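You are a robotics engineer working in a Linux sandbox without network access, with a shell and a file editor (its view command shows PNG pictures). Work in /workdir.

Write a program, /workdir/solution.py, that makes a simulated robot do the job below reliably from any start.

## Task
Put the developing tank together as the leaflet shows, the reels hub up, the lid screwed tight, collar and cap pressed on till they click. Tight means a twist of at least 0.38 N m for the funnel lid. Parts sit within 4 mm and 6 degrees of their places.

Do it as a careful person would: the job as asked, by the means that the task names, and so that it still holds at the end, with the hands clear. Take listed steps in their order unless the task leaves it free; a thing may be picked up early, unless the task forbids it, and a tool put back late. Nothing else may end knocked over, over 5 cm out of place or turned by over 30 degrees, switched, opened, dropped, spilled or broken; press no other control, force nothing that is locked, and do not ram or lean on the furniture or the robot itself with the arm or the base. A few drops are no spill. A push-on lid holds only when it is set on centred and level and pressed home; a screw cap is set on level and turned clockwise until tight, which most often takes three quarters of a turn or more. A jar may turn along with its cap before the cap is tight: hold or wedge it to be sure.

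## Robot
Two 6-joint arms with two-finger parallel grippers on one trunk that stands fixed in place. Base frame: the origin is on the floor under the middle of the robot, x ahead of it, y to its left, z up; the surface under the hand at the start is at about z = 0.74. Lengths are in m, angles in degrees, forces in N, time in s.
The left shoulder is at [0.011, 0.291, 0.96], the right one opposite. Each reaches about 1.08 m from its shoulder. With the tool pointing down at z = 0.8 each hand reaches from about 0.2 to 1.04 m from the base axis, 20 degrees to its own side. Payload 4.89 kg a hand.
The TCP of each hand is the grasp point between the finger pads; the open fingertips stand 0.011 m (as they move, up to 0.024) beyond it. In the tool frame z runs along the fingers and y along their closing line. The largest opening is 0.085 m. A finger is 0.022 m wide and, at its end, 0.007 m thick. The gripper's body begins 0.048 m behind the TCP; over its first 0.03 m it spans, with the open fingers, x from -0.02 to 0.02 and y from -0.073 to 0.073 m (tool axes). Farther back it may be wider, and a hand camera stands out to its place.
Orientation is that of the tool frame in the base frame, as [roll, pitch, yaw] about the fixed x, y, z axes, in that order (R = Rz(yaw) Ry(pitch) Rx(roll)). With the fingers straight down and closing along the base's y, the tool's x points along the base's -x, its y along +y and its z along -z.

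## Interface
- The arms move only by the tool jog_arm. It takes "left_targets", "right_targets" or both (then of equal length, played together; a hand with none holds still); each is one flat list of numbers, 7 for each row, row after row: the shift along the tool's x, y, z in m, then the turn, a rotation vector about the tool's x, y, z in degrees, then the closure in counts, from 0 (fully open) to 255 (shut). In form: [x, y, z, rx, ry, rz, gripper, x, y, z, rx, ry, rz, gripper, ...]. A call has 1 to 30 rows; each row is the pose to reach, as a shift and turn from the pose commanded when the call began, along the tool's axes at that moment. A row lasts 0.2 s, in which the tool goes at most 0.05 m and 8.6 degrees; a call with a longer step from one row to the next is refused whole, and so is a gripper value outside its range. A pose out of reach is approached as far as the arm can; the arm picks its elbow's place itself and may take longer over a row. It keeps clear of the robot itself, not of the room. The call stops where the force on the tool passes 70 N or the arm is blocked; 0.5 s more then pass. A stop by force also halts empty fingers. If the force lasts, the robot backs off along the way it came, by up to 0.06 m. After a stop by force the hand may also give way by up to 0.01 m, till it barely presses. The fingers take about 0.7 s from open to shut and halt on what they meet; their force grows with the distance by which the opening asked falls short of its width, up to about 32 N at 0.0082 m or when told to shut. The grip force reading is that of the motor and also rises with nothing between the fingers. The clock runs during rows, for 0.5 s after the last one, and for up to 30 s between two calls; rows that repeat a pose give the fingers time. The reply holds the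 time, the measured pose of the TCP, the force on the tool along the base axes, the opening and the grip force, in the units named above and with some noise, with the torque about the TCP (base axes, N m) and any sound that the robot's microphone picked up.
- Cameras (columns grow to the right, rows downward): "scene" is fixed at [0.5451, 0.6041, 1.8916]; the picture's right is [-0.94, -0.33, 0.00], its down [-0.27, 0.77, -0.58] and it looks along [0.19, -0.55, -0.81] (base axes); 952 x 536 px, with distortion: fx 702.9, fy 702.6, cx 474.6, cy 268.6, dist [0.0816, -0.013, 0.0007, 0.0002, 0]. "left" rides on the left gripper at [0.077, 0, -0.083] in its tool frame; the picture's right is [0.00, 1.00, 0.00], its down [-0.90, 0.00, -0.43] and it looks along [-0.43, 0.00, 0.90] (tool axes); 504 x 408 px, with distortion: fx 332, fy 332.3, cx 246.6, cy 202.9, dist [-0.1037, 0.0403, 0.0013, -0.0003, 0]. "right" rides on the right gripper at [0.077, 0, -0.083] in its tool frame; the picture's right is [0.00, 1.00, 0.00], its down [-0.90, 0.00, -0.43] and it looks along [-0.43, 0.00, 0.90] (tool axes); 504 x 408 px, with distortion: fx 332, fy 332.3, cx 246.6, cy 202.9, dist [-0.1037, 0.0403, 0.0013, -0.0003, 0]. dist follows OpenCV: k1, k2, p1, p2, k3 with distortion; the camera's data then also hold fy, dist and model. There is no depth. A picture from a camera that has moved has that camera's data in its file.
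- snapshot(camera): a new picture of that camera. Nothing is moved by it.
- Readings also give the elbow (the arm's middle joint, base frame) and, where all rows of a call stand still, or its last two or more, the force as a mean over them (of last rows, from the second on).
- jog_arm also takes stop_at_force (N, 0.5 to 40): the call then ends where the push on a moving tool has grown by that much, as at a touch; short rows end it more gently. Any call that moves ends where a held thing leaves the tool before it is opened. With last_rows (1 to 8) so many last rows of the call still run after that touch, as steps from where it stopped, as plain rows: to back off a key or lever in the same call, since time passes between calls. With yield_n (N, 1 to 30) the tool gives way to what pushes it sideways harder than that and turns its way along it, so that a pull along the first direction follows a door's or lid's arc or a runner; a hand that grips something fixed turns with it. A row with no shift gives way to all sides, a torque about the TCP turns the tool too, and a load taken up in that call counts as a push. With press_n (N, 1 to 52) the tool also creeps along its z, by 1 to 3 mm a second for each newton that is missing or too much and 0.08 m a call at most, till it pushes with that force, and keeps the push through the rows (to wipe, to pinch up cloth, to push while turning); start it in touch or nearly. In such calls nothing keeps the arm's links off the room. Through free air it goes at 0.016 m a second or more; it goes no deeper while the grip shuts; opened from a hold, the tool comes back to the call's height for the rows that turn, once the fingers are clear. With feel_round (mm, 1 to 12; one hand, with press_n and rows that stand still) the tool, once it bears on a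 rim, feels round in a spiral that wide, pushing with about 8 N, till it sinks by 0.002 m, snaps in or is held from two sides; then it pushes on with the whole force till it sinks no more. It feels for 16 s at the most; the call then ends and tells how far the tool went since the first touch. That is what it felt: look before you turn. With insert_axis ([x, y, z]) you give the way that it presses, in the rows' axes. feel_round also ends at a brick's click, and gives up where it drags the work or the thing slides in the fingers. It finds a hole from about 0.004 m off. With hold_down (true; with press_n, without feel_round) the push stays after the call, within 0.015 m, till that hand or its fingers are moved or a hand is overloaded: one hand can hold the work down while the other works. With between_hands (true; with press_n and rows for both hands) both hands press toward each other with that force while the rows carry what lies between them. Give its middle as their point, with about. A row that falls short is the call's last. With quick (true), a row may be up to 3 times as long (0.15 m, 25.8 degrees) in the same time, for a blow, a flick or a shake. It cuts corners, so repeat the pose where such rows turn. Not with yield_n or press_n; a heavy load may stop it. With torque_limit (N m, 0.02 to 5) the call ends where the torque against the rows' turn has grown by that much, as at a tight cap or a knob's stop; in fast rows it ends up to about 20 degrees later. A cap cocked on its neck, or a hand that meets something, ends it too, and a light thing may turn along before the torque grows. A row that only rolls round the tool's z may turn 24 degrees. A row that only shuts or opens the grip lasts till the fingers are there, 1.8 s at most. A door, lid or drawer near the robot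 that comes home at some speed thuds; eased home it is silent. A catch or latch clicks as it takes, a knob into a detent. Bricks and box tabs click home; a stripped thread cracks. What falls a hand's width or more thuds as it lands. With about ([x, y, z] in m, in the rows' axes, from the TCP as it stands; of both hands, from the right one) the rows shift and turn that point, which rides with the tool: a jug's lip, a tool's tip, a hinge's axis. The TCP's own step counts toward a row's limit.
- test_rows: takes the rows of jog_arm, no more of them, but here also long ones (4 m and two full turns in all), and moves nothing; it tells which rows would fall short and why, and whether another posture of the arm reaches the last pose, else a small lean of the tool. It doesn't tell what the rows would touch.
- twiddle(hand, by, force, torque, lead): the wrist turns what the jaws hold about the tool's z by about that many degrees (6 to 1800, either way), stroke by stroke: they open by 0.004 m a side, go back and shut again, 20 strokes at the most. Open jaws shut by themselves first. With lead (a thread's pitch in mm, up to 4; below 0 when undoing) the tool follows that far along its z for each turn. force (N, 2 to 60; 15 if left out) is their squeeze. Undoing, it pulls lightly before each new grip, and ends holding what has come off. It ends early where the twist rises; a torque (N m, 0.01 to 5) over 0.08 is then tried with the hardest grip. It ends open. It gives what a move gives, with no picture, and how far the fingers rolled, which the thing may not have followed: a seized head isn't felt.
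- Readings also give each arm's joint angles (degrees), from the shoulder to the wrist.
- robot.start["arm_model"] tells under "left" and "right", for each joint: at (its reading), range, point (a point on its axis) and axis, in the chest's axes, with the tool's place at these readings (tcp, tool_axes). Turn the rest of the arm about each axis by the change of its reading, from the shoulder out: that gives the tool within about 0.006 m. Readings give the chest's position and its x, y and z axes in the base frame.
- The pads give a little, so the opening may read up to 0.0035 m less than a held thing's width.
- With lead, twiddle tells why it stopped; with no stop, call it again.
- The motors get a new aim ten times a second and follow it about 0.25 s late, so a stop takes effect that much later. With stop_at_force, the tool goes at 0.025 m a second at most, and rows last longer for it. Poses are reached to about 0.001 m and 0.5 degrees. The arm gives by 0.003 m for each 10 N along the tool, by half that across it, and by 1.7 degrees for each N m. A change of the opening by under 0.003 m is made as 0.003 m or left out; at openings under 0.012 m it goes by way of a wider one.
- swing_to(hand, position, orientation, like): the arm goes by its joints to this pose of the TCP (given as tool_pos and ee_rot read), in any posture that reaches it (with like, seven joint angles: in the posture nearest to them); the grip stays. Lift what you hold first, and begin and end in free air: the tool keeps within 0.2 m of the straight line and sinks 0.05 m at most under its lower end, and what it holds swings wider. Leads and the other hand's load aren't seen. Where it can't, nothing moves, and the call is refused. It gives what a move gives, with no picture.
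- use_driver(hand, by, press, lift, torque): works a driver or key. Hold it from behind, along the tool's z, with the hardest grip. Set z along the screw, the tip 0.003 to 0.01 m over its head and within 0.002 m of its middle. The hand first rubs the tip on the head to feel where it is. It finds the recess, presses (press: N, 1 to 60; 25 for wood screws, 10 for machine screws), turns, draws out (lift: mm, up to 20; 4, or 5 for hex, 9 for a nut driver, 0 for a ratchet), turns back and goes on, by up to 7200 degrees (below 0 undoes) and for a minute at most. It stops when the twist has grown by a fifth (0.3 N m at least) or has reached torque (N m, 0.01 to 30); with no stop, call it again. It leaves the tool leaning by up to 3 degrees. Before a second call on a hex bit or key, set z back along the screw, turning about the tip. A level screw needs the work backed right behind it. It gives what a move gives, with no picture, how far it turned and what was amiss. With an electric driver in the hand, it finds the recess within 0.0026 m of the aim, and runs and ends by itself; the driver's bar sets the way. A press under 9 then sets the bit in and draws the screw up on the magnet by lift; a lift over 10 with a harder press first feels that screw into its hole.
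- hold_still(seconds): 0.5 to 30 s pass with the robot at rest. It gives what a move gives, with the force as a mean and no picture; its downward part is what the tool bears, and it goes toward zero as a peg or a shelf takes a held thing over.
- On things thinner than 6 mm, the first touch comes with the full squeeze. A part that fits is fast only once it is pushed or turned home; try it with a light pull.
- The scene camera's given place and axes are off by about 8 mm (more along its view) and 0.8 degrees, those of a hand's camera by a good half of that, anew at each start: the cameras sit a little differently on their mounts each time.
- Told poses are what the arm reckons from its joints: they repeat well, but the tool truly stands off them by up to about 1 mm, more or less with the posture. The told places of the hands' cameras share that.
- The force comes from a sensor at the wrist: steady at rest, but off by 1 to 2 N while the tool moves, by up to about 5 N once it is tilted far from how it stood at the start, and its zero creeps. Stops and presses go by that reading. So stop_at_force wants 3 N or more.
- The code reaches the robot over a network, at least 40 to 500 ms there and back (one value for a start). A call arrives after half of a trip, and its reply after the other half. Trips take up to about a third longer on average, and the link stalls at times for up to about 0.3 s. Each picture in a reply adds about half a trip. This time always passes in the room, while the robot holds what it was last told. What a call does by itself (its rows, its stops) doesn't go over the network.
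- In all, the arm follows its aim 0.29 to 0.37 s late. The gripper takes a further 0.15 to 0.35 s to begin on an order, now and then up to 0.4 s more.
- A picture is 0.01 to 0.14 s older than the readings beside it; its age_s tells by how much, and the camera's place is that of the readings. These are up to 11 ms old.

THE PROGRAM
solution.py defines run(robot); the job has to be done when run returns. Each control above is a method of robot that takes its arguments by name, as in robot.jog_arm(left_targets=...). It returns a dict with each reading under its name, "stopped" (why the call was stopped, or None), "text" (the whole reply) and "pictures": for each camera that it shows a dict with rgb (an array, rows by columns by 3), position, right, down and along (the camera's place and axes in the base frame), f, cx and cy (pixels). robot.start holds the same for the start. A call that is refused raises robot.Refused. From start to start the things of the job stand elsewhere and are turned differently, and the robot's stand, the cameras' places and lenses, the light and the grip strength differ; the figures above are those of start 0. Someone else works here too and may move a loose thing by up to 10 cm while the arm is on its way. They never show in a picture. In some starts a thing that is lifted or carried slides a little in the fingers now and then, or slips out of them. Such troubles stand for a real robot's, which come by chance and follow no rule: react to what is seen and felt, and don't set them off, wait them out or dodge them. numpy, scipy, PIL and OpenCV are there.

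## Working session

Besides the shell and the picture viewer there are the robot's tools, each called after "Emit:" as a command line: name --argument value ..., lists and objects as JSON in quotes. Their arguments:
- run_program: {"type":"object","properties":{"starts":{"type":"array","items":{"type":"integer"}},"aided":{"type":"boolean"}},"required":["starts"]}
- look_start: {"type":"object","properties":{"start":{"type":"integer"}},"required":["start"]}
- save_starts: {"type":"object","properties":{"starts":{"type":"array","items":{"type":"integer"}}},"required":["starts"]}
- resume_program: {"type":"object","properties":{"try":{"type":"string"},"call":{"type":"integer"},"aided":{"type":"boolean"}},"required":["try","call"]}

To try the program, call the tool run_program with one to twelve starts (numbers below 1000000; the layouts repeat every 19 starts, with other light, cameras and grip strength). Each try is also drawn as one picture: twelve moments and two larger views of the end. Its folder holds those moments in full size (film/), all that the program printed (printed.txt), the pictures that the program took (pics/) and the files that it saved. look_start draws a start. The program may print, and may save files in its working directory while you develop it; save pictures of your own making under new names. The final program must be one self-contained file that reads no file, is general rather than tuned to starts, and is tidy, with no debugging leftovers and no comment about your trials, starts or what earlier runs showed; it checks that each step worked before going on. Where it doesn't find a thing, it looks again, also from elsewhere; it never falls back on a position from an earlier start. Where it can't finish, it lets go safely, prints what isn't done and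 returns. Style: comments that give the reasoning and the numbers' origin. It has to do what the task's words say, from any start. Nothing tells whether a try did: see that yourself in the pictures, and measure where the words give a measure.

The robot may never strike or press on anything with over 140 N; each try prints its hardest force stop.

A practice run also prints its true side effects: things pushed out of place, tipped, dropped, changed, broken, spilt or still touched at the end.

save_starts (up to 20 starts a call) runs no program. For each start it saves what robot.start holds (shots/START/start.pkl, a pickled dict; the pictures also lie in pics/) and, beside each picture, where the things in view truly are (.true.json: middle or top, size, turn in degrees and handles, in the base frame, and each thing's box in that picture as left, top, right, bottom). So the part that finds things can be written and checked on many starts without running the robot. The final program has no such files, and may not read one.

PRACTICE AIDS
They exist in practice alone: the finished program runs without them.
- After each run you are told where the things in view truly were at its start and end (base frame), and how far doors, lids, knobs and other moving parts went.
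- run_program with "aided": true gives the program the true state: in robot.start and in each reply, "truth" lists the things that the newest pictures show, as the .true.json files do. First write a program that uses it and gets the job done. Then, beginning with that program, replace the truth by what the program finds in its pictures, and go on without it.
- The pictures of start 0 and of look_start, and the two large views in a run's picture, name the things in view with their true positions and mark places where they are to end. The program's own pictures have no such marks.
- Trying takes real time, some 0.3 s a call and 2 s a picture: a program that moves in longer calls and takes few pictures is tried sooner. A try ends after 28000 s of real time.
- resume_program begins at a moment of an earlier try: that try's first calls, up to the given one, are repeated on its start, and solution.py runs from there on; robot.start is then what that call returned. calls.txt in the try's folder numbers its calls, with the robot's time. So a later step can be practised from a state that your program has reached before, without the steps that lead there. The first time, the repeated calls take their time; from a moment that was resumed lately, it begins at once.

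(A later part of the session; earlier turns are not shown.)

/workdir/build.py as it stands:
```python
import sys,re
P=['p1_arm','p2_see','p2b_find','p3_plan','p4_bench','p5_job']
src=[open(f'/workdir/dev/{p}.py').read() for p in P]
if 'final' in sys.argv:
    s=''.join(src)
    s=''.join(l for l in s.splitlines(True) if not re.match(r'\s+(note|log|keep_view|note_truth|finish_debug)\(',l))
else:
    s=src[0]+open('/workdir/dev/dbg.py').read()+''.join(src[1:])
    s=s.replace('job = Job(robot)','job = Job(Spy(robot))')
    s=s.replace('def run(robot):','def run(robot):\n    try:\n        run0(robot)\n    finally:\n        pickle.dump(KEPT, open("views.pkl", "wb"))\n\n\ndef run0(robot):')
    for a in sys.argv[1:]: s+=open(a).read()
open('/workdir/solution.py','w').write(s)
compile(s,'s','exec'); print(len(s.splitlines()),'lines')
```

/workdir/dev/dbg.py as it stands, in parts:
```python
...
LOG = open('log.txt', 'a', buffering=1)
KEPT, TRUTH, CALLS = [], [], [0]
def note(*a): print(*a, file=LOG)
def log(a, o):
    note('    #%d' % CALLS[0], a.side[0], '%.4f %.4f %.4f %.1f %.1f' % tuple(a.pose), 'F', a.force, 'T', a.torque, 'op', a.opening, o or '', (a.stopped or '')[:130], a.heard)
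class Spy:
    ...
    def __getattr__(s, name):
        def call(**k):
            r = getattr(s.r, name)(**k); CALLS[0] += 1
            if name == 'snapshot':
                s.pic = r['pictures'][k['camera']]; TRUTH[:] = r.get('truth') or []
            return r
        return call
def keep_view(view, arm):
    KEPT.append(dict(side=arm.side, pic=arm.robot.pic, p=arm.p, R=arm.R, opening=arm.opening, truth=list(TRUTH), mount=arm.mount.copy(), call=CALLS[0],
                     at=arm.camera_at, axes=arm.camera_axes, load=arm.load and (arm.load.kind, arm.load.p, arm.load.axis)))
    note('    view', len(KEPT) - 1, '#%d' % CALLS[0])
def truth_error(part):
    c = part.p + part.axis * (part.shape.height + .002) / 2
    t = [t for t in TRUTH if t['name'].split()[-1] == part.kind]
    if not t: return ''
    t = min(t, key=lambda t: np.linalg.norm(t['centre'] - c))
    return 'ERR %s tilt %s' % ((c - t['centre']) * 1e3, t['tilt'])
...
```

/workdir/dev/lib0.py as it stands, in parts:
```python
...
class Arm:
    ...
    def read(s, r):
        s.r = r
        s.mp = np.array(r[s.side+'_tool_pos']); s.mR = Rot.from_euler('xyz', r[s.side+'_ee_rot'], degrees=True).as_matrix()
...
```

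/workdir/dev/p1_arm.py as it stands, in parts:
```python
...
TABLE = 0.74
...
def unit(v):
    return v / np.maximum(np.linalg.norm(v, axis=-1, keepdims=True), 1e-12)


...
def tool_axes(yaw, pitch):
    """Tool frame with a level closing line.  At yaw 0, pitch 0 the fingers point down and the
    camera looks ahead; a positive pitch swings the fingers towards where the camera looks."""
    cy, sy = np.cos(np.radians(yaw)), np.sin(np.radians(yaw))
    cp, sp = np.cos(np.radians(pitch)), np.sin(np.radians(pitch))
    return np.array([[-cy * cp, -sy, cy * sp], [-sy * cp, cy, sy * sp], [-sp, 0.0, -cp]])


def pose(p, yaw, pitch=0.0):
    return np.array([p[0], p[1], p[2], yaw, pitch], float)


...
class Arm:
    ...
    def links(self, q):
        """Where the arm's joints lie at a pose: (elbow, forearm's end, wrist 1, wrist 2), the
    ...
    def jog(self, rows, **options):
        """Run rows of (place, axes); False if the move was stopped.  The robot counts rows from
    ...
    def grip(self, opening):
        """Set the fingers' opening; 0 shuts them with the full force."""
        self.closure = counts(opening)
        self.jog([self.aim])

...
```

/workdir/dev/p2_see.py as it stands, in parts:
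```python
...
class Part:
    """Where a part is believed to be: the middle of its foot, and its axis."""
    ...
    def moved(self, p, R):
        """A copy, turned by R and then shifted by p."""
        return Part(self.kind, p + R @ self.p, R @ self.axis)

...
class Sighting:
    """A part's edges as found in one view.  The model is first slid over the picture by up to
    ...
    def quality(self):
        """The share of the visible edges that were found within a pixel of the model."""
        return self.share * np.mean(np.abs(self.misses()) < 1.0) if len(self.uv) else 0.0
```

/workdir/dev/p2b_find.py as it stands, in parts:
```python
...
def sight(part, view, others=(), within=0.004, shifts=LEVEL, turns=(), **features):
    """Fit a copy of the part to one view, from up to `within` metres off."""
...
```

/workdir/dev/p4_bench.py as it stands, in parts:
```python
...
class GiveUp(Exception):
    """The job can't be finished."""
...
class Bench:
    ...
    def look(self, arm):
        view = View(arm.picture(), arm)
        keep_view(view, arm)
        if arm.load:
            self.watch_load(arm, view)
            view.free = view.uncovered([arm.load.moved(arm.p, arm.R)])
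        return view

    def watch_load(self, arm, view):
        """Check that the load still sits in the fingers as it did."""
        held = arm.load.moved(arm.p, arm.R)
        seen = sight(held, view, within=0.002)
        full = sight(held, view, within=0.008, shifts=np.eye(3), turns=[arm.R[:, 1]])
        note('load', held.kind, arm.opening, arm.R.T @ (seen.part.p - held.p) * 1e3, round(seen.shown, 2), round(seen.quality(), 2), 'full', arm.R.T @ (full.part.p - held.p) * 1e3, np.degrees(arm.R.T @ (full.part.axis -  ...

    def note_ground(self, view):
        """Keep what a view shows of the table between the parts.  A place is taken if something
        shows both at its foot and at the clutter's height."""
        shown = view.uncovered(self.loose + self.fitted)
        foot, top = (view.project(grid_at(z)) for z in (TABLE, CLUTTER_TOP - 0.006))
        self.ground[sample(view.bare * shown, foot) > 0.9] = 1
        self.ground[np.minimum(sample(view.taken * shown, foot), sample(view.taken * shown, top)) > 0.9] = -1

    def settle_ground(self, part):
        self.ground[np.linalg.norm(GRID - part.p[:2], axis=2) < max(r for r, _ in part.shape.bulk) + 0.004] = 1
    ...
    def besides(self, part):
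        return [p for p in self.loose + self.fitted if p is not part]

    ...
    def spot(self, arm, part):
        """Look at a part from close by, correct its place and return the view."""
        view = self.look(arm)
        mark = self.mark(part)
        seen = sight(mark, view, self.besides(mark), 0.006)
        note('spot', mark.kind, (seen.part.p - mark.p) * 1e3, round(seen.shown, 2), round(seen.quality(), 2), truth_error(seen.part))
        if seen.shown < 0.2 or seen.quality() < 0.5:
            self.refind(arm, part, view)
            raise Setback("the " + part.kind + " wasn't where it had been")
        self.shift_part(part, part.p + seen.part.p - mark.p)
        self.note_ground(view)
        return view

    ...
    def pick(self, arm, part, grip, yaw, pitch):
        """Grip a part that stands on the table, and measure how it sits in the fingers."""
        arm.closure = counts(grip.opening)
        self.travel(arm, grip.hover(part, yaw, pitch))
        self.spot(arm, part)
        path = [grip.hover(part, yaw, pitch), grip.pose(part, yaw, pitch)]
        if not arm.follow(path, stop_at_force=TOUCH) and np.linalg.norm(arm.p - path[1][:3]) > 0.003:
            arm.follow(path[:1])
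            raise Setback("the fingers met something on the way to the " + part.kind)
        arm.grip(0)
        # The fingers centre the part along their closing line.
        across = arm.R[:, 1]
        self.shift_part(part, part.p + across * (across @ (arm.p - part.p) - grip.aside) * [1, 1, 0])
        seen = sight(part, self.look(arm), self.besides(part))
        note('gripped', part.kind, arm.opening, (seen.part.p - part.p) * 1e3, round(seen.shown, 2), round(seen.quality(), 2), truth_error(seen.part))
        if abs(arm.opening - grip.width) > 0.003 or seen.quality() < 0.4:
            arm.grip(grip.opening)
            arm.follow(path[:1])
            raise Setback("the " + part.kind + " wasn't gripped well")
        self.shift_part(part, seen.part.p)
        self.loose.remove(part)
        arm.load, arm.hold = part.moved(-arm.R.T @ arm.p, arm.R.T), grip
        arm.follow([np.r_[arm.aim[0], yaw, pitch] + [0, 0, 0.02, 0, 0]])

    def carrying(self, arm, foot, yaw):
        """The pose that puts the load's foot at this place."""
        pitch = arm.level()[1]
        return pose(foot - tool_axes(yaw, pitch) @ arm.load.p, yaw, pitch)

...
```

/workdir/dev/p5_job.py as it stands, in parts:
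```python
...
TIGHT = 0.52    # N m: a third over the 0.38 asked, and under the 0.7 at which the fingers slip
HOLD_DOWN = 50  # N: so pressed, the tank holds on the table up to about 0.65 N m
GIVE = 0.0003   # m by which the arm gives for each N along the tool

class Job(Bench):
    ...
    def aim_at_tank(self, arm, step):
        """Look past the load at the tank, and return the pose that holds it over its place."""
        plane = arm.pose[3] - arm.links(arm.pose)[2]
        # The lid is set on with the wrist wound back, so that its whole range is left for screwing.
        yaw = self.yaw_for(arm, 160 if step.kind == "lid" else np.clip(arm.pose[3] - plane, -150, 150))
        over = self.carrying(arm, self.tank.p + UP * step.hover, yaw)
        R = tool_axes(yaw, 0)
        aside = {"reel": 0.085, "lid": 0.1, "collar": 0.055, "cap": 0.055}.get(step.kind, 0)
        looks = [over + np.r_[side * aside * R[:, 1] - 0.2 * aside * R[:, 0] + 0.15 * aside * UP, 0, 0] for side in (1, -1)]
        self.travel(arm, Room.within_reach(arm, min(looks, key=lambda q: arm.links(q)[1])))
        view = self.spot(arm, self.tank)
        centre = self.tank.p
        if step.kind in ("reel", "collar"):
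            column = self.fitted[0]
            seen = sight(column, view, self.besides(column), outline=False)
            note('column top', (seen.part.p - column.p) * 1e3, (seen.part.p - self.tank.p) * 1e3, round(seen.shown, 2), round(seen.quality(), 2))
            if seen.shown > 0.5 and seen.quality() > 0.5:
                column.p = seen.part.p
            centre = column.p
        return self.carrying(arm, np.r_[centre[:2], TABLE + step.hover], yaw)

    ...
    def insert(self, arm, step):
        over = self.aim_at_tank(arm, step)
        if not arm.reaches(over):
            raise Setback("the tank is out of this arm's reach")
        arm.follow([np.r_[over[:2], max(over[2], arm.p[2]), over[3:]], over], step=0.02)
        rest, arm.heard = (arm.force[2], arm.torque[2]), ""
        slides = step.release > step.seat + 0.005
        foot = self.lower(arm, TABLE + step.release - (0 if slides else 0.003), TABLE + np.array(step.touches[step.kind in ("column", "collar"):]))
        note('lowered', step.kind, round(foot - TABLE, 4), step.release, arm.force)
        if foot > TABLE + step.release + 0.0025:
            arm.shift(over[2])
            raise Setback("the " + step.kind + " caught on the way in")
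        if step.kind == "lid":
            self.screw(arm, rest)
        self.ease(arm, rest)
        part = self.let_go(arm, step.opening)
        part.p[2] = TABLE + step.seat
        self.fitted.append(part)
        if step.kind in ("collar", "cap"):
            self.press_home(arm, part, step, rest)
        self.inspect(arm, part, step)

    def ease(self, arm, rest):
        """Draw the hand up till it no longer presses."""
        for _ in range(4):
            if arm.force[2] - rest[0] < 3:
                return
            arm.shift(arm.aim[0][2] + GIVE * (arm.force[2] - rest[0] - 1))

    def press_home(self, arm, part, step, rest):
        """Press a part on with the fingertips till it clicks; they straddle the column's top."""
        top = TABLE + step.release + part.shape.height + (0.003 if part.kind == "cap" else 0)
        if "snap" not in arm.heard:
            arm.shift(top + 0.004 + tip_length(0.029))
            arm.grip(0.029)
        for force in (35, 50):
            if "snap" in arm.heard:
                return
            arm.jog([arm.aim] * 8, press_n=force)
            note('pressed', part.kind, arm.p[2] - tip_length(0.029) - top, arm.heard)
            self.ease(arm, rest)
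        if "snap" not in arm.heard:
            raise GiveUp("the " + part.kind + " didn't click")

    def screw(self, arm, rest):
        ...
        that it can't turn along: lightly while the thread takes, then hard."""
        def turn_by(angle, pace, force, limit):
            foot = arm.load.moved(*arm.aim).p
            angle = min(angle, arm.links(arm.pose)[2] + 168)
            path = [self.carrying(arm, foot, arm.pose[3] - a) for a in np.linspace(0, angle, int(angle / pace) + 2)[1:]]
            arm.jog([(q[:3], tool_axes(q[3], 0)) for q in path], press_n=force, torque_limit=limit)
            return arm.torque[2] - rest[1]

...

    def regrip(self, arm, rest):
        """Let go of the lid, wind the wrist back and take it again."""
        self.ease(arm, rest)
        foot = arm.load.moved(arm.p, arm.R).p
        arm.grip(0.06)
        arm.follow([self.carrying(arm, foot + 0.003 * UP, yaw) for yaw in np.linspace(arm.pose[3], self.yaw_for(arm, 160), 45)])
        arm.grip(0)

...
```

View /workdir/v/a.png

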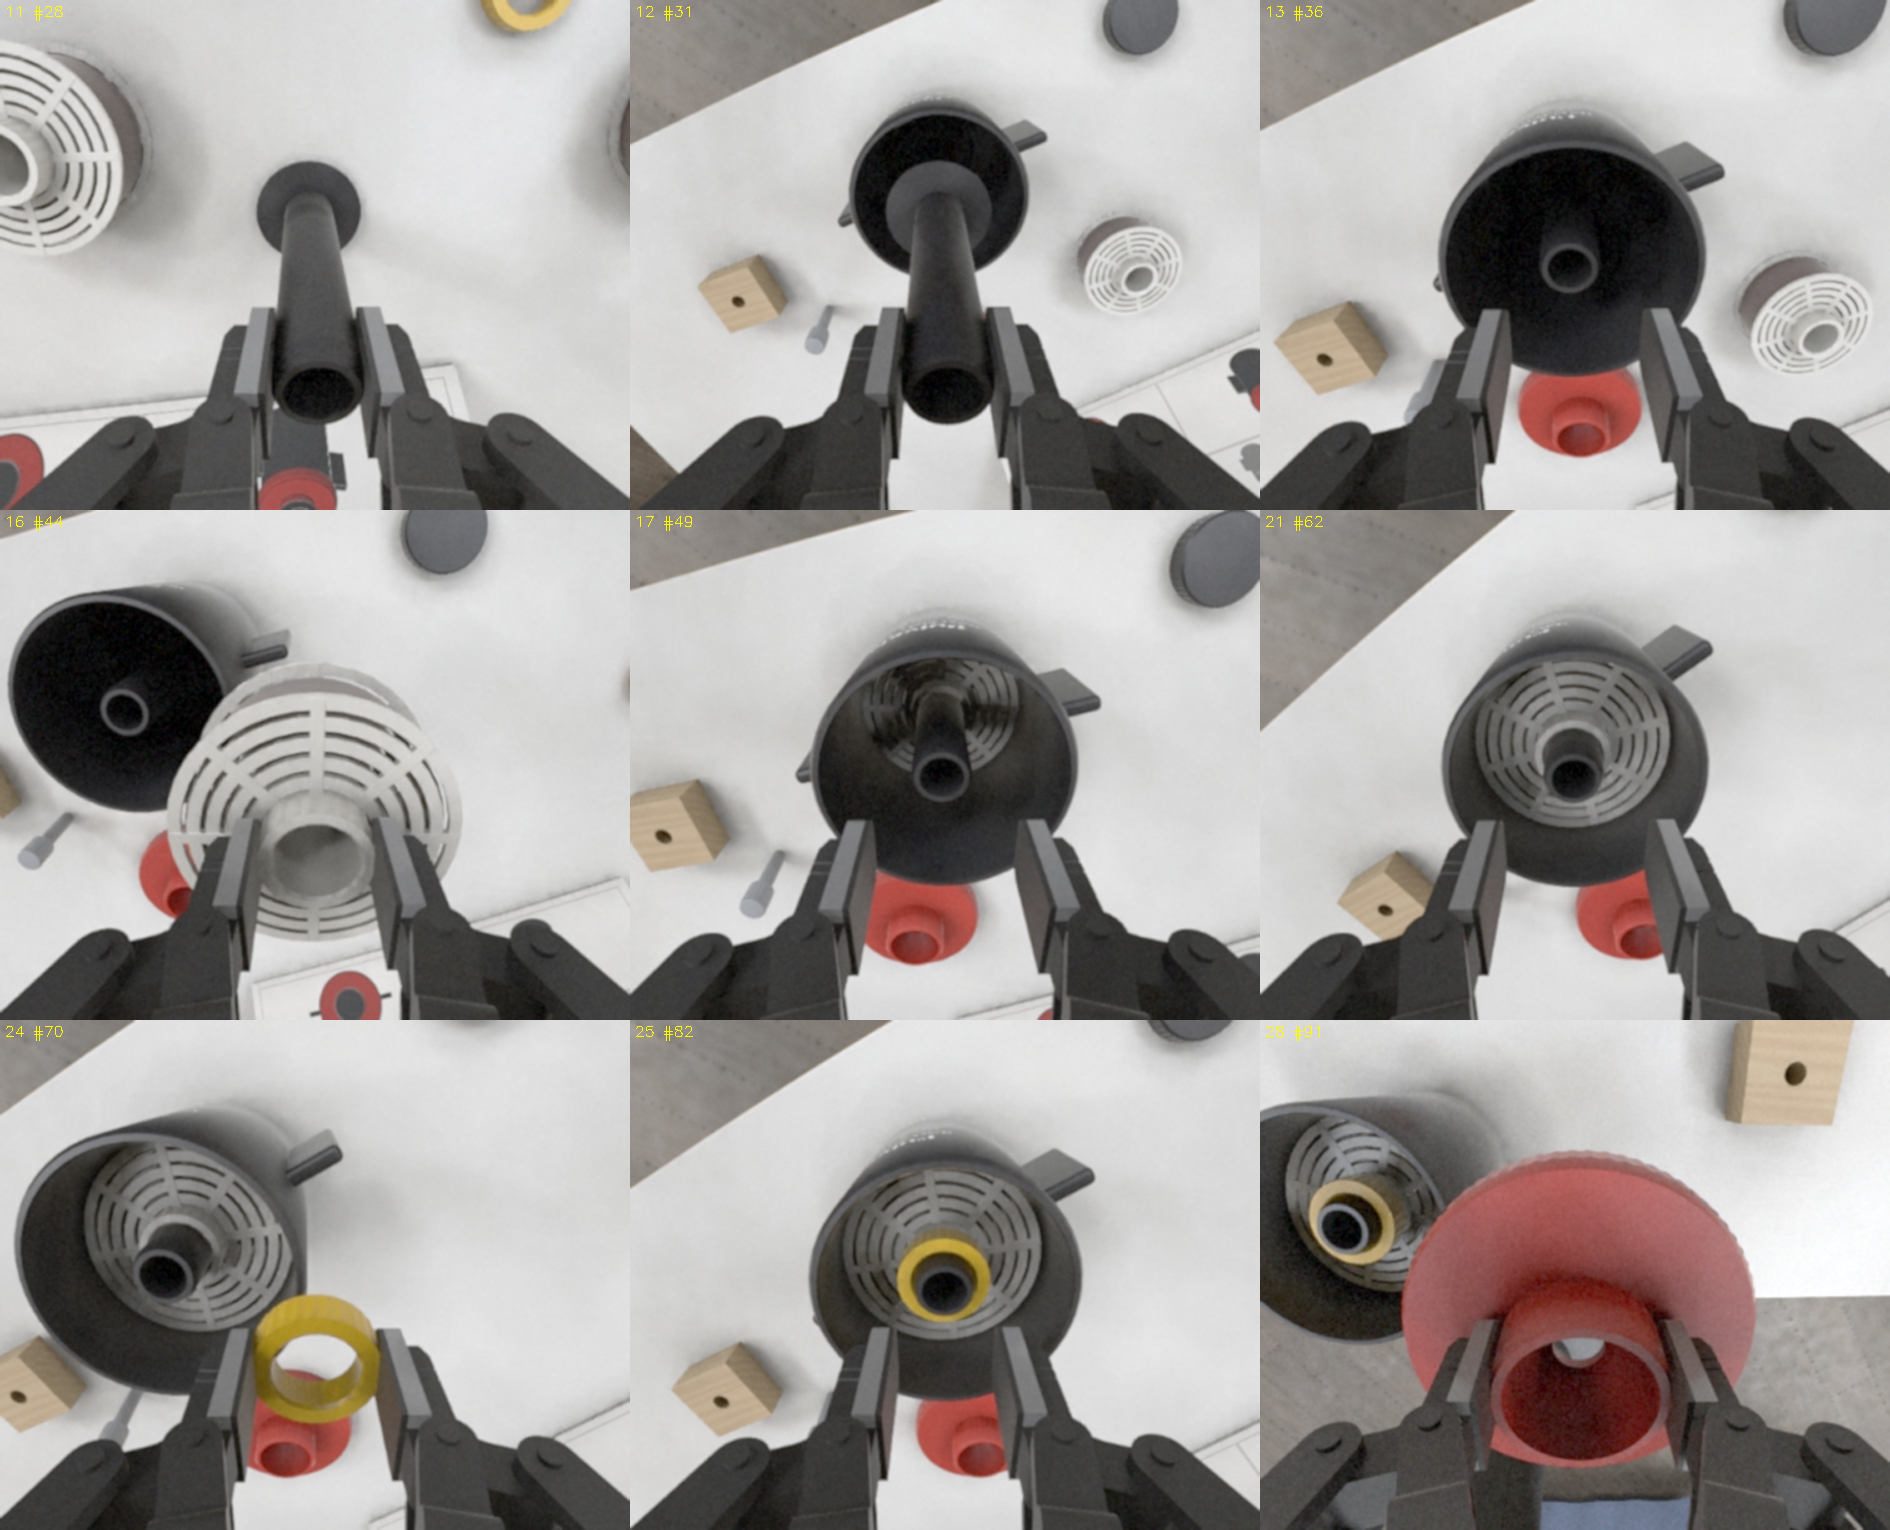

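```bash
cd /workdir; python3 - <<'E'
import re
def sub(f,a,b,n=1):
    s=open(f).read(); assert s.count(a)>=1,(f,a); open(f,'w').write(s.replace(a,b) if n==0 else s.replace(a,b,n))
f='dev/p4_bench.py'
s=open(f).read()
a=s.index('    def watch_load'); b=s.index('    def note_ground')
s=s[:a]+'''    def watch_load(self, arm, view):
        """Follow the load if it has slid in the fingers.  Between flat pads it can shift along
        them and turn about their closing line.  The fit is compared with the one made while the
        part still stood on the table, so that the model's own errors drop out."""
        seen = max((self.in_hand(arm, view, arm.load, within) for within in (0.003, 0.012)), key=Sighting.quality)
        now = seen.part.moved(-arm.R.T @ arm.p, arm.R.T)
        note('load', now.kind, arm.opening, (now.p + arm.bias[0] - arm.load.p) * 1e3, 'tilt', np.degrees(now.axis + arm.bias[1] - arm.load.axis)[0].round(1), round(seen.shown, 2), round(seen.quality(), 2), 'was', truth_error(arm.load.moved(arm.p, arm.R)))
        if seen.quality() > 0.45:
            arm.load = Part(now.kind, now.p + arm.bias[0], unit(now.axis + arm.bias[1]))
        note('   now', truth_error(arm.load.moved(arm.p, arm.R)))

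    @staticmethod
    def in_hand(arm, view, load, within):
        return sight(load.moved(arm.p, arm.R), view, (), within, arm.R.T[::2], [arm.R[:, 1]])

'''+s[b:]
s=s.replace('''        seen = sight(part, self.look(arm), self.besides(part))
''','''        view = self.look(arm)
        seen = sight(part, view, self.besides(part))
''')
s=s.replace('''arm.R.T), grip
''','''arm.R.T), grip
        fit = self.in_hand(arm, view, arm.load, 0.002).part.moved(-arm.R.T @ arm.p, arm.R.T)
        arm.bias = arm.load.p - fit.p, arm.load.axis - fit.axis
        note('bias', arm.bias[0] * 1e3, np.degrees(arm.bias[1]))
''')
open(f,'w').write(s)
f='dev/p5_job.py'
s=open(f).read()
s=s.replace('GIVE = 0.0003   # m by which the arm gives for each N along the tool','GIVE = 0.0005   # m by which the arm and the fingers give for each N along the tool')
s=s.replace('''{"reel": 0.085, "lid": 0.1, "collar": 0.055, "cap": 0.055}.get(step.kind, 0)''','''{"column": 0.1, "reel": 0.085, "lid": 0.1, "collar": 0.055, "cap": 0.055, "rod": 0.03}[step.kind]''')
a=s.index('        def turn_by'); b=s.index('    def regrip')
s=s[:a]+'''        def turn_by(angle, pace, force, **limit):
            # The first rows stand still, for the push to build up.
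            foot, angle = arm.load.moved(*arm.aim).p, min(angle, arm.links(arm.pose)[2] + 168)
            angles = np.r_[np.zeros(5), np.linspace(0, angle, int(np.ceil(angle / pace)) + 1)]
            path = [self.carrying(arm, foot, arm.pose[3] - a) for a in angles]
            arm.jog([(q[:3], tool_axes(q[3], 0)) for q in path], press_n=force, **limit)
            return arm.torque[2] - rest[1]

        twist, seated = turn_by(45, 7.5, 12), False
        for _ in range(16):
            if arm.links(arm.pose)[2] < -160:
                self.regrip(arm, rest)
            if not seated:
                twist = turn_by(140, 6, HOLD_DOWN, torque_limit=0.15)
                seated = bool(arm.stopped) or twist > 0.2
                continue
            # Past the seat the twist grows by 0.027 N m a degree.  A stop by torque comes late and
            # turns the hand back, so the rest goes in steps, with a reading after each.
            twist = turn_by(np.clip((TIGHT - twist) / 0.027, 2, 6), 2, HOLD_DOWN)
            if twist >= TIGHT - 0.04:
                note('tight', twist, arm.load.moved(arm.p, arm.R).p[2] - TABLE)
                return
        raise GiveUp("the lid didn't come tight")

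'''+s[b:]
s=s.replace('''            self.ease(arm, rest)
        if "snap" not in arm.heard:
            raise''','''            self.ease(arm, rest)
            arm.grip(0.035)
        if "snap" not in arm.heard:
            raise''')
s=s.replace('''            arm.grip(0.029)
        for force in (35, 50):
            if "snap" in arm.heard:
                return
''','''        for force in (35, 50):
            if "snap" in arm.heard:
                return
            arm.grip(0.03)
''')
open(f,'w').write(s)
f='dev/dbg.py'
s=open(f).read()
s=s.replace('''TRUTH[:] = r.get('truth') or []
''','''TRUTH[:] = r.get('truth') or []
                for t in TRUTH:
                    n = t['name'].split()[-1]; c = np.array(t['centre']); old = SEEN.setdefault(n, [])
                    if old and min(np.linalg.norm(c - o) for o in old) > .004 and (t['foot_top_z'][0] < .7425 or t['tilt'] > 5) and (n != 'reel' or len(old) > 1): note('  MOVED', n, c.tolist(), 'tilt', t['tilt'], 'from', min(old, key=lambda o: np.linalg.norm(c - o)).tolist())
                    old.append(c)
''').replace('KEPT, TRUTH, CALLS = [], [], [0]','KEPT, TRUTH, CALLS, SEEN = [], [], [0], {}')
s=s.replace("(a.stopped or '')[:130], a.heard)","short(a.stopped or ''), a.heard)")
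s+='''def short(t): return t.replace('stopped in ', '').replace('the force on the tool changed by as much as was asked', 'touch').split('; the commanded')[0][:150]
'''
open(f,'w').write(s)
E
python3 build.py
```

```text
1212 lines
```

Emit:
run_program --starts '[8,0,16,1]' --aided true

```text
start 8: the program crashed; ended at 298 s after 123 calls; force stops 0; side effects: none; picture: runs/016_start8/film.png
truly, at the start (base frame, m): developing tank middle [0.709, -0.057, 0.813], turned -87.0 degrees; centre column middle [0.912, 0.2, 0.807], turned 88.0 degrees; film reel middle [0.859, 0.402, 0.767], turned -164.0 degrees; film reel middle [0.871, 0.075, 0.767], turned 89.0 degrees; stirring rod middle [0.824, -0.223, 0.773], turned -169.0 degrees; reel collar middle [0.803, 0.297, 0.746], turned -38.0 degrees; funnel lid middle [0.912, -0.124, 0.762], turned 15.0 degrees; tank cap middle [0.665, 0.133, 0.748], turned -72.0 degrees; rod holder middle [0.77, -0.29, 0.755], turned -90.0 degrees
truly, at the end (base frame, m): developing tank middle [0.709, -0.058, 0.813], turned -143.0 degrees; centre column middle [0.708, -0.059, 0.811], turned 11.0 degrees; film reel middle [0.708, -0.059, 0.829], turned 106.0 degrees; film reel middle [0.709, -0.059, 0.775], turned 21.0 degrees; stirring rod middle [0.709, -0.058, 0.878], turned -159.0 degrees; reel collar middle [0.708, -0.059, 0.863], turned -121.0 degrees; funnel lid middle [0.709, -0.058, 0.894], turned -145.0 degrees; tank cap middle [0.665, 0.133, 0.748], turned -72.0 degrees; rod holder middle [0.77, -0.29, 0.755], turned -90.0 degrees
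Trying again: the lid wasn't where it had been
Traceback (most recent call last):
  File "solution.py", line 1195, in run
    run0(robot)
    ~~~~^^^^^^^
  File "solution.py", line 1206, in run0
    job.do(step)
    ~~~~~~^^^^^^
  File "solution.py", line 1184, in do
    self.insert(arm, step)
    ~~~~~~~~~~~^^^^^^^^^^^
  File "solution.py", line 1100, in insert
    self.inspect(arm, part, step)
    ~~~~~~~~~~~~^^^^^^^^^^^^^^^^^
  File "solution.py", line 1166, in inspect
    seen = sight(part, view, self.besides(part), outline=part.kind not in ("column", "rod"))
  File "solution.py", line 489, in sight
    seen = Sighting(trial, view, others, slide, window, **features)
  File "solution.py", line 425, in __init__
    edges = Edges(part, view, others, **features)
  File "solution.py", line 384, in __init__
    local, tangent, outward = (np.concatenate([r[i] for r in rows]) for i in range(3))
    ^^^^^^^^^^^^^^^^^^^^^^^
  File "solution.py", line 384, in <genexpr>
    local, tangent, outward = (np.concatenate([r[i] for r in rows]) for i in range(3))
                               ~~~~~~~~~~~~~~^^^^^^^^^^^^^^^^^^^^^^
ValueError: need at least one array to concatenate

start 0: the program ran to its end; ended at 125 s after 53 calls; force stops 0; side effects: none; picture: runs/016_start0/film.png
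truly, at the start (base frame, m): developing tank middle [0.739, -0.211, 0.813], turned 2.0 degrees; centre column middle [0.999, -0.111, 0.807], turned -41.0 degrees; film reel middle [0.832, -0.001, 0.767], turned -129.0 degrees; film reel middle [0.791, 0.171, 0.767], turned 11.0 degrees; stirring rod middle [0.885, -0.162, 0.773], turned 125.0 degrees; reel collar middle [0.715, 0.027, 0.746], turned 151.0 degrees; funnel lid middle [0.973, -0.274, 0.762], turned 17.0 degrees; tank cap middle [0.695, -0.064, 0.748], turned -34.0 degrees; rod holder middle [0.77, -0.39, 0.755], turned -90.0 degrees
truly, at the end (base frame, m): developing tank middle [0.739, -0.211, 0.813], turned 2.0 degrees; centre column middle [0.739, -0.21, 0.811], turned -47.0 degrees; film reel middle [0.832, -0.002, 0.767], turned -132.0 degrees; film reel middle [0.791, 0.171, 0.767], turned 11.0 degrees; stirring rod middle [0.885, -0.162, 0.773], turned 125.0 degrees; reel collar middle [0.715, 0.027, 0.746], turned 151.0 degrees; funnel lid middle [0.973, -0.274, 0.762], turned 17.0 degrees; tank cap middle [0.695, -0.064, 0.748], turned -34.0 degrees; rod holder middle [0.77, -0.39, 0.755], turned -90.0 degrees
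Trying again: the arm was stopped: stopped in row 4 (right hand): the held thing left the tool; the commanded pose is now the measured one
Not finished: the reel slipped out

start 16: the program ran to its end; ended at 243 s after 102 calls; force stops 0; side effects: none; picture: runs/016_start16/film.png
truly, at the start (base frame, m): developing tank middle [0.87, -0.011, 0.813], turned 11.0 degrees; centre column middle [0.669, 0.103, 0.807], turned 113.0 degrees; film reel middle [0.962, 0.3, 0.767], turned 108.0 degrees; film reel middle [0.701, 0.305, 0.767], turned -6.0 degrees; stirring rod middle [0.733, -0.101, 0.773], turned 164.0 degrees; reel collar middle [0.694, 0.014, 0.746], turned -7.0 degrees; funnel lid middle [0.908, -0.191, 0.762], turned -91.0 degrees; tank cap middle [0.762, 0.195, 0.748], turned -51.0 degrees; rod holder middle [0.77, -0.29, 0.755], turned -90.0 degrees
truly, at the end (base frame, m): developing tank middle [0.836, 0.372, 0.813], turned 12.0 degrees; centre column middle [0.837, 0.372, 0.811], turned 128.0 degrees; film reel middle [0.899, 0.219, 0.767], turned 103.0 degrees; stirring rod middle [0.733, -0.101, 0.773], turned 164.0 degrees; reel collar middle [0.694, 0.014, 0.746], turned -7.0 degrees; funnel lid middle [0.908, -0.191, 0.762], turned -91.0 degrees; tank cap middle [0.762, 0.195, 0.748], turned -51.0 degrees
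Trying again: the column caught on the way in
Trying again: the column caught on the way in
Trying again: the column caught on the way in
Trying again: the column caught on the way in
Trying again: the column caught on the way in
Trying again: the arm was stopped: stopped in row 5 (left hand): the held thing left the tool; the commanded pose is now the measured one
Not finished: the reel slipped out

start 1: the program ran to its end; ended at 436 s after 191 calls; force stops 0; side effects: dt rod is still touched; picture: runs/016_start1/film.png
truly, at the start (base frame, m): developing tank middle [0.838, -0.061, 0.813], turned -96.0 degrees; centre column middle [0.955, -0.181, 0.807], turned -33.0 degrees; film reel middle [0.84, 0.274, 0.767], turned 119.0 degrees; film reel middle [0.772, 0.123, 0.767], turned 178.0 degrees; stirring rod middle [0.806, -0.199, 0.773], turned 69.0 degrees; reel collar middle [0.899, 0.066, 0.746], turned -171.0 degrees; funnel lid middle [0.875, -0.359, 0.762], turned -4.0 degrees; tank cap middle [0.663, -0.101, 0.748], turned 129.0 degrees
truly, at the end (base frame, m): developing tank middle [0.684, -0.233, 0.813], turned -152.0 degrees; stirring rod middle [0.549, -0.55, 1.057], turned -141.0 degrees; reel collar middle [0.684, -0.234, 0.863], turned 116.0 degrees; funnel lid middle [0.684, -0.233, 0.894], turned -165.0 degrees; rod holder middle [0.77, -0.39, 0.755], turned -90.0 degrees
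Trying again: the lid wasn't gripped well
Trying again: the rod caught on the way in
Trying again: the rod caught on the way in
Trying again: the rod caught on the way in
Trying again: the rod caught on the way in
Trying again: the rod caught on the way in
Trying again: the rod caught on the way in
Not finished: the rod could not be fitted
```

```bash
cd /workdir; cat > lg.sh <<'E'
#!/bin/bash
# lg.sh run [from-pattern] [n] [all]
f=runs/$1/log.txt; grep -v "^    view " $f | awk -v p="${2:-STEP}" '$0~p{f=1} f' | { if [ -z "$4" ]; then grep -v -E "^    #.*op [0-9.]+ (\{'stop_at_force': 5.0\})? *(snap)? *$"; else cat; fi; } | sed -e "s/{'stop_at_force': \([0-9.]*\)}/saf\1/" -e 's/  */ /g' | cut -c1-200 | head -${3:-200}
E
chmod +x lg.sh; ./lg.sh 016_start0 "STEP reel" 30 all; echo; ./lg.sh 016_start16 STEP 90; echo; ./lg.sh 016_start8 "STEP lid" 60 all
```

```text
STEP reel
 #46 r 0.8324 -0.0015 0.8511 -0.0 0.2 F [ 0. -0.6 0.4] T [ 0.08 -0.01 0.02] op 0.0597 
spot reel [ 0.26 -0.24 0. ] 1.0 0.9 ERR [ 0.55 -0.61 0.5 ] tilt 0
 #48 r 0.8325 -0.0016 0.8076 -0.0 0.2 F [-0.3 -0.5 0.1] T [ 0.04 -0.05 0.01] op 0.0592 saf5.0 
 #49 r 0.8325 -0.0016 0.8079 0.1 0.2 F [-0.7 -1. 0.6] T [ 0.12 -0.1 0.01] op 0.0339 
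gripped reel 0.0339 [-0.01 -0.12 0. ] 0.64 0.82 ERR [0.54 0.04 0.5 ] tilt 0
bias [ 0.3 0. -0.27] [-0.19 -0. 0. ]
 #51 r 0.8323 -0.0019 0.8275 -0.0 -0.1 F [ 0.1 -0.1 -0.8] T [-0.01 0.02 -0.02] op 0.0339 
 #52 r 0.8308 -0.0023 0.9692 -0.0 -0.0 F [ 0.6 -0.2 0. ] T [ 0.03 0.08 -0.01] op 0.0 row 4 (right hand): the held thing left the tool 
SETBACK the arm was stopped: stopped in row 4 (right hand): the held thing left the tool; the commanded pose is now the measured one
 #53 r 0.5506 -0.5505 1.1000 -0.0 -0.0 F [ 0.1 -0.4 0.5] T [0.04 0.01 0. ] op 0.0 

STEP column
relay tank left 15 0 [0.84 0.37]
spot tank [0.34 0.08 0. ] 0.83 0.91 ERR [ 0.01 0.6 -0.35] tilt 0
gripped tank 0.0056 [1.59 2.09 0. ] 0.28 0.74 ERR [ 0. 0.22 -0.35] tilt 0
bias [0.28 0. 0.53] [-0.18 -0. 0. ]
 #31 l 0.8233 0.4189 0.8899 14.7 -0.2 F [-0.3 -0.1 -1.7] T [ 0.08 -0.04 0.02] op 0.0056 saf4.0 row 6 (left hand): touch 
set down 0.00020812958816895932
 MOVED tank [0.836, 0.372, 0.813] tilt 0 from [0.872, -0.01, 0.813]
spot column [-0.61 0.32 0. ] 1.0 0.9 ERR [-0.46 -0.37 -0.5 ] tilt 0
gripped column 0.0249 [0.23 0.39 0. ] 0.79 0.6 ERR [-0.22 -0.07 -0.5 ] tilt 0
bias [ 0.02 0. -0.23] [ 0.69 0. -0.01]
load column 0.0249 [ 0.44 -0. -4.13] tilt 2.2 0.75 0.66 was ERR [ 0.23 -0.35 0.5 ] tilt 0
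 now ERR [-2.48 -1.51 4.59] tilt 0
spot tank [ 0.11 -0.12 0. ] 1.0 0.87 ERR [ 0.34 -0.55 -0.35] tilt 0
 #43 l 0.8364 0.3711 0.8770 22.7 0.1 F [ 0.1 -0.1 0.3] T [0.05 0.01 0.03] op 0.0244 saf4.0 row 12 (left hand): touch 
lowered column 0.0082 0.004 [ 0.1 -0.1 0.3]
SETBACK the column caught on the way in
load column 0.0244 [ 0.01 0. -0.21] tilt 0.1 0.73 0.67 was ERR [-2.44 -1.71 3.79] tilt 0
 now ERR [-2.53 -1.75 3.99] tilt 0
spot tank [-0.16 0.65 0. ] 1.0 0.86 ERR [ 0.19 0.1 -0.35] tilt 0
 #48 l 0.8368 0.3717 0.8770 22.7 -0.0 F [0.1 0.1 0.1] T [-0.05 -0.04 0.03] op 0.0244 saf4.0 row 13 (left hand): touch 
lowered column 0.0084 0.004 [0.1 0.1 0.1]
SETBACK the column caught on the way in
load column 0.0241 [-1.49 0. 5.59] tilt 0.4 0.72 0.63 was ERR [-3.57 -1.49 9.7 ] tilt 0
 now ERR [-2.65 -1.13 4.08] tilt 0
spot tank [-0.13 0.34 0. ] 1.0 0.86 ERR [ 0.06 0.44 -0.35] tilt 0
 #53 l 0.8353 0.3715 0.8825 22.7 0.2 F [-0.3 -0.1 0.1] T [-0.01 0. 0.03] op 0.0241 saf4.0 row 13 (left hand): touch 
lowered column 0.0083 0.004 [-0.3 -0.1 0.1]
SETBACK the column caught on the way in
load column 0.0241 [ 0.03 -0. 0.21] tilt -0.1 0.72 0.65 was ERR [-2.99 -1.39 3.78] tilt 1
 now ERR [-2.91 -1.36 3.57] tilt 1
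spot tank [ 0.04 -0.47 0. ] 1.0 0.86 ERR [ 0.1 -0.03 -0.35] tilt 0
 #58 l 0.8352 0.3712 0.8824 22.7 -0.0 F [ 0.1 -0.5 0.1] T [-0.02 0.03 0.03] op 0.0241 saf4.0 row 13 (left hand): touch 
lowered column 0.008 0.004 [ 0.1 -0.5 0.1]
SETBACK the column caught on the way in
load column 0.0241 [ 0.05 -0. -0.12] tilt 0.0 0.72 0.64 was ERR [-2.65 -1.26 3.78] tilt 0
 now ERR [-2.73 -1.29 3.9 ] tilt 0
spot tank [-0.08 0.18 0. ] 1.0 0.8 ERR [ 0.02 0.16 -0.35] tilt 0
 #63 l 0.8353 0.3710 0.8825 22.6 -0.1 F [-0.2 0.1 0.4] T [-0.05 0.03 0.01] op 0.0241 saf4.0 row 13 (left hand): touch 
lowered column 0.0083 0.004 [-0.2 0.1 0.4]
SETBACK the column caught on the way in
load column 0.0241 [-0.34 -0. 2.29] tilt -0.6 0.74 0.69 was ERR [-2.57 -1.38 3.59] tilt 1
 now ERR [-1.56 -0.97 1.33] tilt 1
spot tank [-0.07 0.25 0. ] 1.0 0.77 ERR [-0.04 0.41 -0.35] tilt 0
 #68 l 0.8344 0.3716 0.8824 22.6 0.2 F [-0.2 0. 0.1] T [-0.01 -0.02 0.02] op 0.0241 saf4.0 row 13 (left hand): touch 
lowered column 0.0059 0.004 [-0.2 0. 0.1]
inspect column tank [ 0.36 -0.17 0. ] 0.77 0.53 part [ 0.15 -0.32 4. ] 1.0 1.0 full [ 0.01 -0.38 -0.41] 1.0
 truth [('tank', [0, 0], 0.74, 0), ('column', [1, 0], 0.744, 0)]
STEP reel
spot reel [-0.01 0.99 0. ] 1.0 0.89 ERR [-0.1 -0.21 0.5 ] tilt 0
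gripped reel 0.0333 [-0.22 0.35 0. ] 0.64 0.74 ERR [-0.31 0.03 0.5 ] tilt 0
bias [ 0.81 0. -1.06] [-0.26 -0. -0. ]
load reel 0.0333 [-0.01 0. 0.03] tilt 0.0 0.65 0.75 was ERR [-0.43 -0.22 0.8 ] tilt 0
 now ERR [-0.44 -0.22 0.77] tilt 0
spot tank [ 0.49 -0.62 0. ] 0.62 0.88 ERR [ 0.44 -0.21 -0.35] tilt 0
column top [0.08 0.73 0. ] [0.23 0.41 4. ] 1.0 1.0
 #81 l 0.8369 0.3716 0.8684 4.4 0.0 F [-0.3 -0.2 -1. ] T [ 0. -0.05 0.02] op 0.0333 saf4.0 
lowered reel 0.0597 0.06 [-0.3 -0.2 -1. ]
inspect reel tank [0. 0.38 0. ] 0.78 0.47 part [-0.05 0.09 8. ] 0.66 0.26 full [ 0.15 -0.08 -1.82] 0.25
 truth [('tank', [0, 0], 0.74, 0), ('column', [1, 0], 0.744, 0), ('reel', [1, 0], 0.748, 0)]
STEP reel
relay reel left 135 -10 [0.9 0.22]
spot reel [-0. 0.27 0. ] 1.0 0.87 ERR [-0.11 -0.57 0.5 ] tilt 0
gripped reel 0.0336 [-0.37 -0.13 0. ] 0.65 0.65 ERR [-0.79 -0.02 0.5 ] tilt 0
bias [ 1.01 0. -1.25] [-0.45 -0. -0.08]
 #92 l 0.8946 0.2186 0.8103 134.9 -10.2 F [0.5 0.2 0.4] T [-0.04 0.08 0.01] op 0.0336 saf4.0 row 6 (left hand): touch 
set down 0.00022726253115235018
 MOVED reel [0.897, 0.217, 0.767] tilt 0 from [0.962, 0.299, 0.767]
spot reel [0.11 0.23 0. ] 1.0 0.87 ERR [ 0.13 -0.75 0.5 ] tilt 0
gripped reel 0.0339 [-0.35 0.31 0. ] 0.64 0.7 ERR [-0.2 -0.35 0.5 ] tilt 0
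bias [ 0.84 -0. -1.25] [-0.22 -0. -0. ]
 #101 l 0.8935 0.2205 0.9787 -14.3 -0.1 F [ 0.1 0.3 -0.1] T [-0.04 0. -0.01] op 0.0 row 5 (left hand): the held thing left the tool 
SETBACK the arm was stopped: stopped in row 5 (left hand): the held thing left the tool; the commanded pose is now the measured one

STEP lid
 #81 l 0.5494 0.5508 1.0993 0.1 0.1 F [-0.8 -0.3 -0.4] T [ 0.05 -0.14 -0.01] op 0.0851 snap
 #82 r 0.9117 -0.1233 0.8412 0.1 0.2 F [0.3 0.1 0.5] T [-0.02 0.02 0. ] op 0.0752 
 MOVED lid [0.914, -0.18, 0.762] tilt 0 from [0.912, -0.124, 0.762]
spot lid [0. 0. 0.] 1.0 0.01 ERR [-1.69 56.22 0.85] tilt 0
 #84 r 0.8885 -0.1307 0.9809 0.1 0.2 F [ 0.4 -0.1 0. ] T [ 0. 0.04 -0.02] op 0.0752 
 MOVED lid [0.916, -0.221, 0.762] tilt 0 from [0.914, -0.18, 0.762]
refound lid [ 3.44 -97.16 0. ] ERR [-0.25 0.06 0.85] tilt 0
SETBACK the lid wasn't where it had been
 #86 r 0.9160 -0.2207 0.8418 14.9 0.2 F [-0.2 -0.5 0.6] T [ 0.06 -0.03 -0.01] op 0.0752 
spot lid [-0.22 -0.27 0. ] 1.0 0.97 ERR [-0.47 -0.21 0.85] tilt 0
 #88 r 0.9152 -0.2208 0.7805 14.9 0.2 F [ 0.4 -0.3 0.8] T [ 0.03 0.05 -0.01] op 0.0752 saf5.0 
 #89 r 0.9153 -0.2209 0.7808 14.9 0.2 F [ 0.5 -0.6 0.6] T [0.07 0.06 0.01] op 0.048 
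gripped lid 0.048 [-0.25 0.66 0. ] 0.76 0.74 ERR [-0.79 -0.28 0.85] tilt 0
bias [-0.13 0. 0.06] [ 0.13 0. -0. ]
 #91 r 0.9155 -0.2214 0.8000 14.9 0.2 F [ 0.4 -0.3 -0.9] T [ 0.04 0.06 -0.02] op 0.048 
 #92 r 0.6895 -0.1563 0.9542 178.8 0.1 F [ 1. -0.6 -0.6] T [ 0.09 0.13 -0.02] op 0.048 
load lid 0.048 [-0.04 0. -0. ] tilt 0.0 0.76 0.84 was ERR [ 1.45 -1.02 1.25] tilt 0
 now ERR [ 1.41 -1.02 1.26] tilt 0
spot tank [-0.29 -2.58 0. ] 0.39 0.77 ERR [ 0.5 -1.99 -0.35] tilt 0
 #94 r 0.7103 -0.0589 0.9398 179.2 -0.0 F [ 0.1 -0.2 -0.1] T [0.01 0.01 0. ] op 0.048 
 #95 r 0.7103 -0.0586 0.9162 179.2 0.1 F [ 0.1 -0.6 0.6] T [ 0.05 0.04 -0.01] op 0.048 saf4.0 row 12 (right hand): touch 
lowered lid 0.1354 0.135 [ 0.1 -0.6 0.6]
 #96 r 0.7103 -0.0589 0.9157 134.6 0.1 F [-1.8 -1.7 10.3] T [0.02 0.17 0.08] op 0.048 {'press_n': 12} 
 #97 r 0.7104 -0.0576 0.9115 -5.5 0.3 F [-8.3 0.8 47.6] T [-0.06 0.42 0.09] op 0.048 {'press_n': 50, 'torque_limit': 0.15} 
 #98 r 0.7125 -0.0572 0.9107 -144.0 -0.4 F [-1.7 -1.1 50.5] T [0.07 0.19 0.81] op 0.048 {'press_n': 50, 'torque_limit': 0.15} 
 #99 r 0.7108 -0.0580 0.9107 -145.7 0.1 F [2. 0.2 3.6] T [ 0.33 -0.07 -0.08] op 0.048 
 #100 r 0.7105 -0.0582 0.9107 -145.8 0.2 F [2. 0.3 2.4] T [ 0.16 -0.17 -0.04] op 0.048 
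 #101 r 0.7102 -0.0582 0.9099 -145.8 0.7 F [-0.1 -0.2 0.2] T [ 0.04 -0.02 -0.01] op 0.0605 
 #102 r 0.7113 -0.0593 0.9137 68.3 0.2 F [-0.2 -0.3 0.6] T [ 0.04 -0.04 -0.02] op 0.0605 
 #103 r 0.7111 -0.0582 0.9140 178.8 -0.1 F [-0.4 -0.8 0.1] T [ 0.12 -0.07 -0.01] op 0.0605 
 #104 r 0.7112 -0.0581 0.9141 178.7 -0.1 F [ 0.3 -1.3 0.1] T [0.12 0.02 0. ] op 0.0477 
 #105 r 0.7120 -0.0575 0.9110 177.8 -0.5 F [-6.2 -3.7 49.9] T [0.03 0.35 0.61] op 0.0477 {'press_n': 50} 
tight 0.61 0.1302055374353348
 #106 r 0.7120 -0.0575 0.9112 176.8 0.1 F [ 0.9 -0.3 4.2] T [ 0.06 -0.23 0.08] op 0.0477 
 #107 r 0.7114 -0.0579 0.9110 176.7 0.1 F [ 0.8 -0.3 0.4] T [ 0.2 -0.28 -0.01] op 0.0477 
 #108 r 0.7112 -0.0580 0.9109 176.7 0.6 F [ 0. -0.6 0.3] T [ 0.08 -0.01 0. ] op 0.0701 
 #109 r 0.7112 -0.0580 0.9749 176.7 0.4 F [ 0.1 -0.8 -0.3] T [ 0.11 0. -0.02] op 0.0701 
inspect lid tank [0. 0. 0.] 0.0 0.0 part [ -0.84 0.62 132. ] 1.0 0.93 full [-1.63 0.23 0.07] 0.93
 truth [('tank', [0, 0], 0.74, 0), ('column', [-1, -1], 0.744, 0), ('reel', [-1, -1], 0.802, 0), ('reel', [0, -1], 0.748, 0), ('collar', [-1, -1], 0.856, 0), ('lid', [0, 0], 0.872, 0)]
STEP rod
 #111 r 0.8240 -0.2240 0.8656 -0.0 -0.2 F [ 0.3 -0.7 0.4] T [0.11 0.04 0. ] op 0.0448 
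spot rod [-0.7 0.26 0. ] 1.0 0.74 ERR [-0.45 -0.2 0.25] tilt 0
 #113 r 0.8231 -0.2231 0.8167 0.1 -0.2 F [ 0.4 -1. 0.5] T [0.14 0.05 0. ] op 0.0448 saf5.0 
 #114 r 0.8231 -0.2233 0.8169 0.0 -0.1 F [ 0.3 -0.8 2.9] T [0.18 0.03 0. ] op 0.0189 
gripped rod 0.0189 [-0.05 0.64 0. ] 0.59 0.61 ERR [-0.49 0.21 0.25] tilt 0
bias [-0.42 0. 0.87] [-0.23 0. -0. ]
 #116 r 0.8231 -0.2236 0.8364 0.0 -0.1 F [ 0.1 -0.6 -0.1] T [ 0.07 0. -0.02] op 0.0189 
 #117 r 0.7232 -0.0862 1.0100 13.8 -0.1 F [ 0. -0.7 0.2] T [0.09 0. 0. ] op 0.0189 
load rod 0.0189 [-0.07 -0. -1.61] tilt 1.4 0.58 0.95 was ERR [0.45 0.46 0.35] tilt 0
 now ERR [-0.28 0.28 1.95] tilt 0
spot lid [-0.99 1.74 0. ] 0.87 1.0 ERR [-0.33 1.36 0.85] tilt 0
 #119 r 0.7089 -0.0576 1.0029 13.8 -0.2 F [ 0. -0.8 0.1] T [0.13 0. 0. ] op 0.0189 
 #120 r 0.7091 -0.0577 0.9404 13.8 0.3 F [-0.2 -0.4 0. ] T [ 0.04 -0.02 0. ] op 0.0189 saf4.0 
lowered rod 0.1251 0.126 [-0.2 -0.4 0. ]
 #121 r 0.7091 -0.0577 0.9403 13.8 0.3 F [-0.3 -0.6 0.2] T [ 0.08 -0.05 0. ] op 0.0294 
 #122 r 0.7093 -0.0579 0.9689 13.8 0.1 F [ 0.2 -0.5 -0.2] T [ 0.07 0.03 -0.02] op 0.0294 
```

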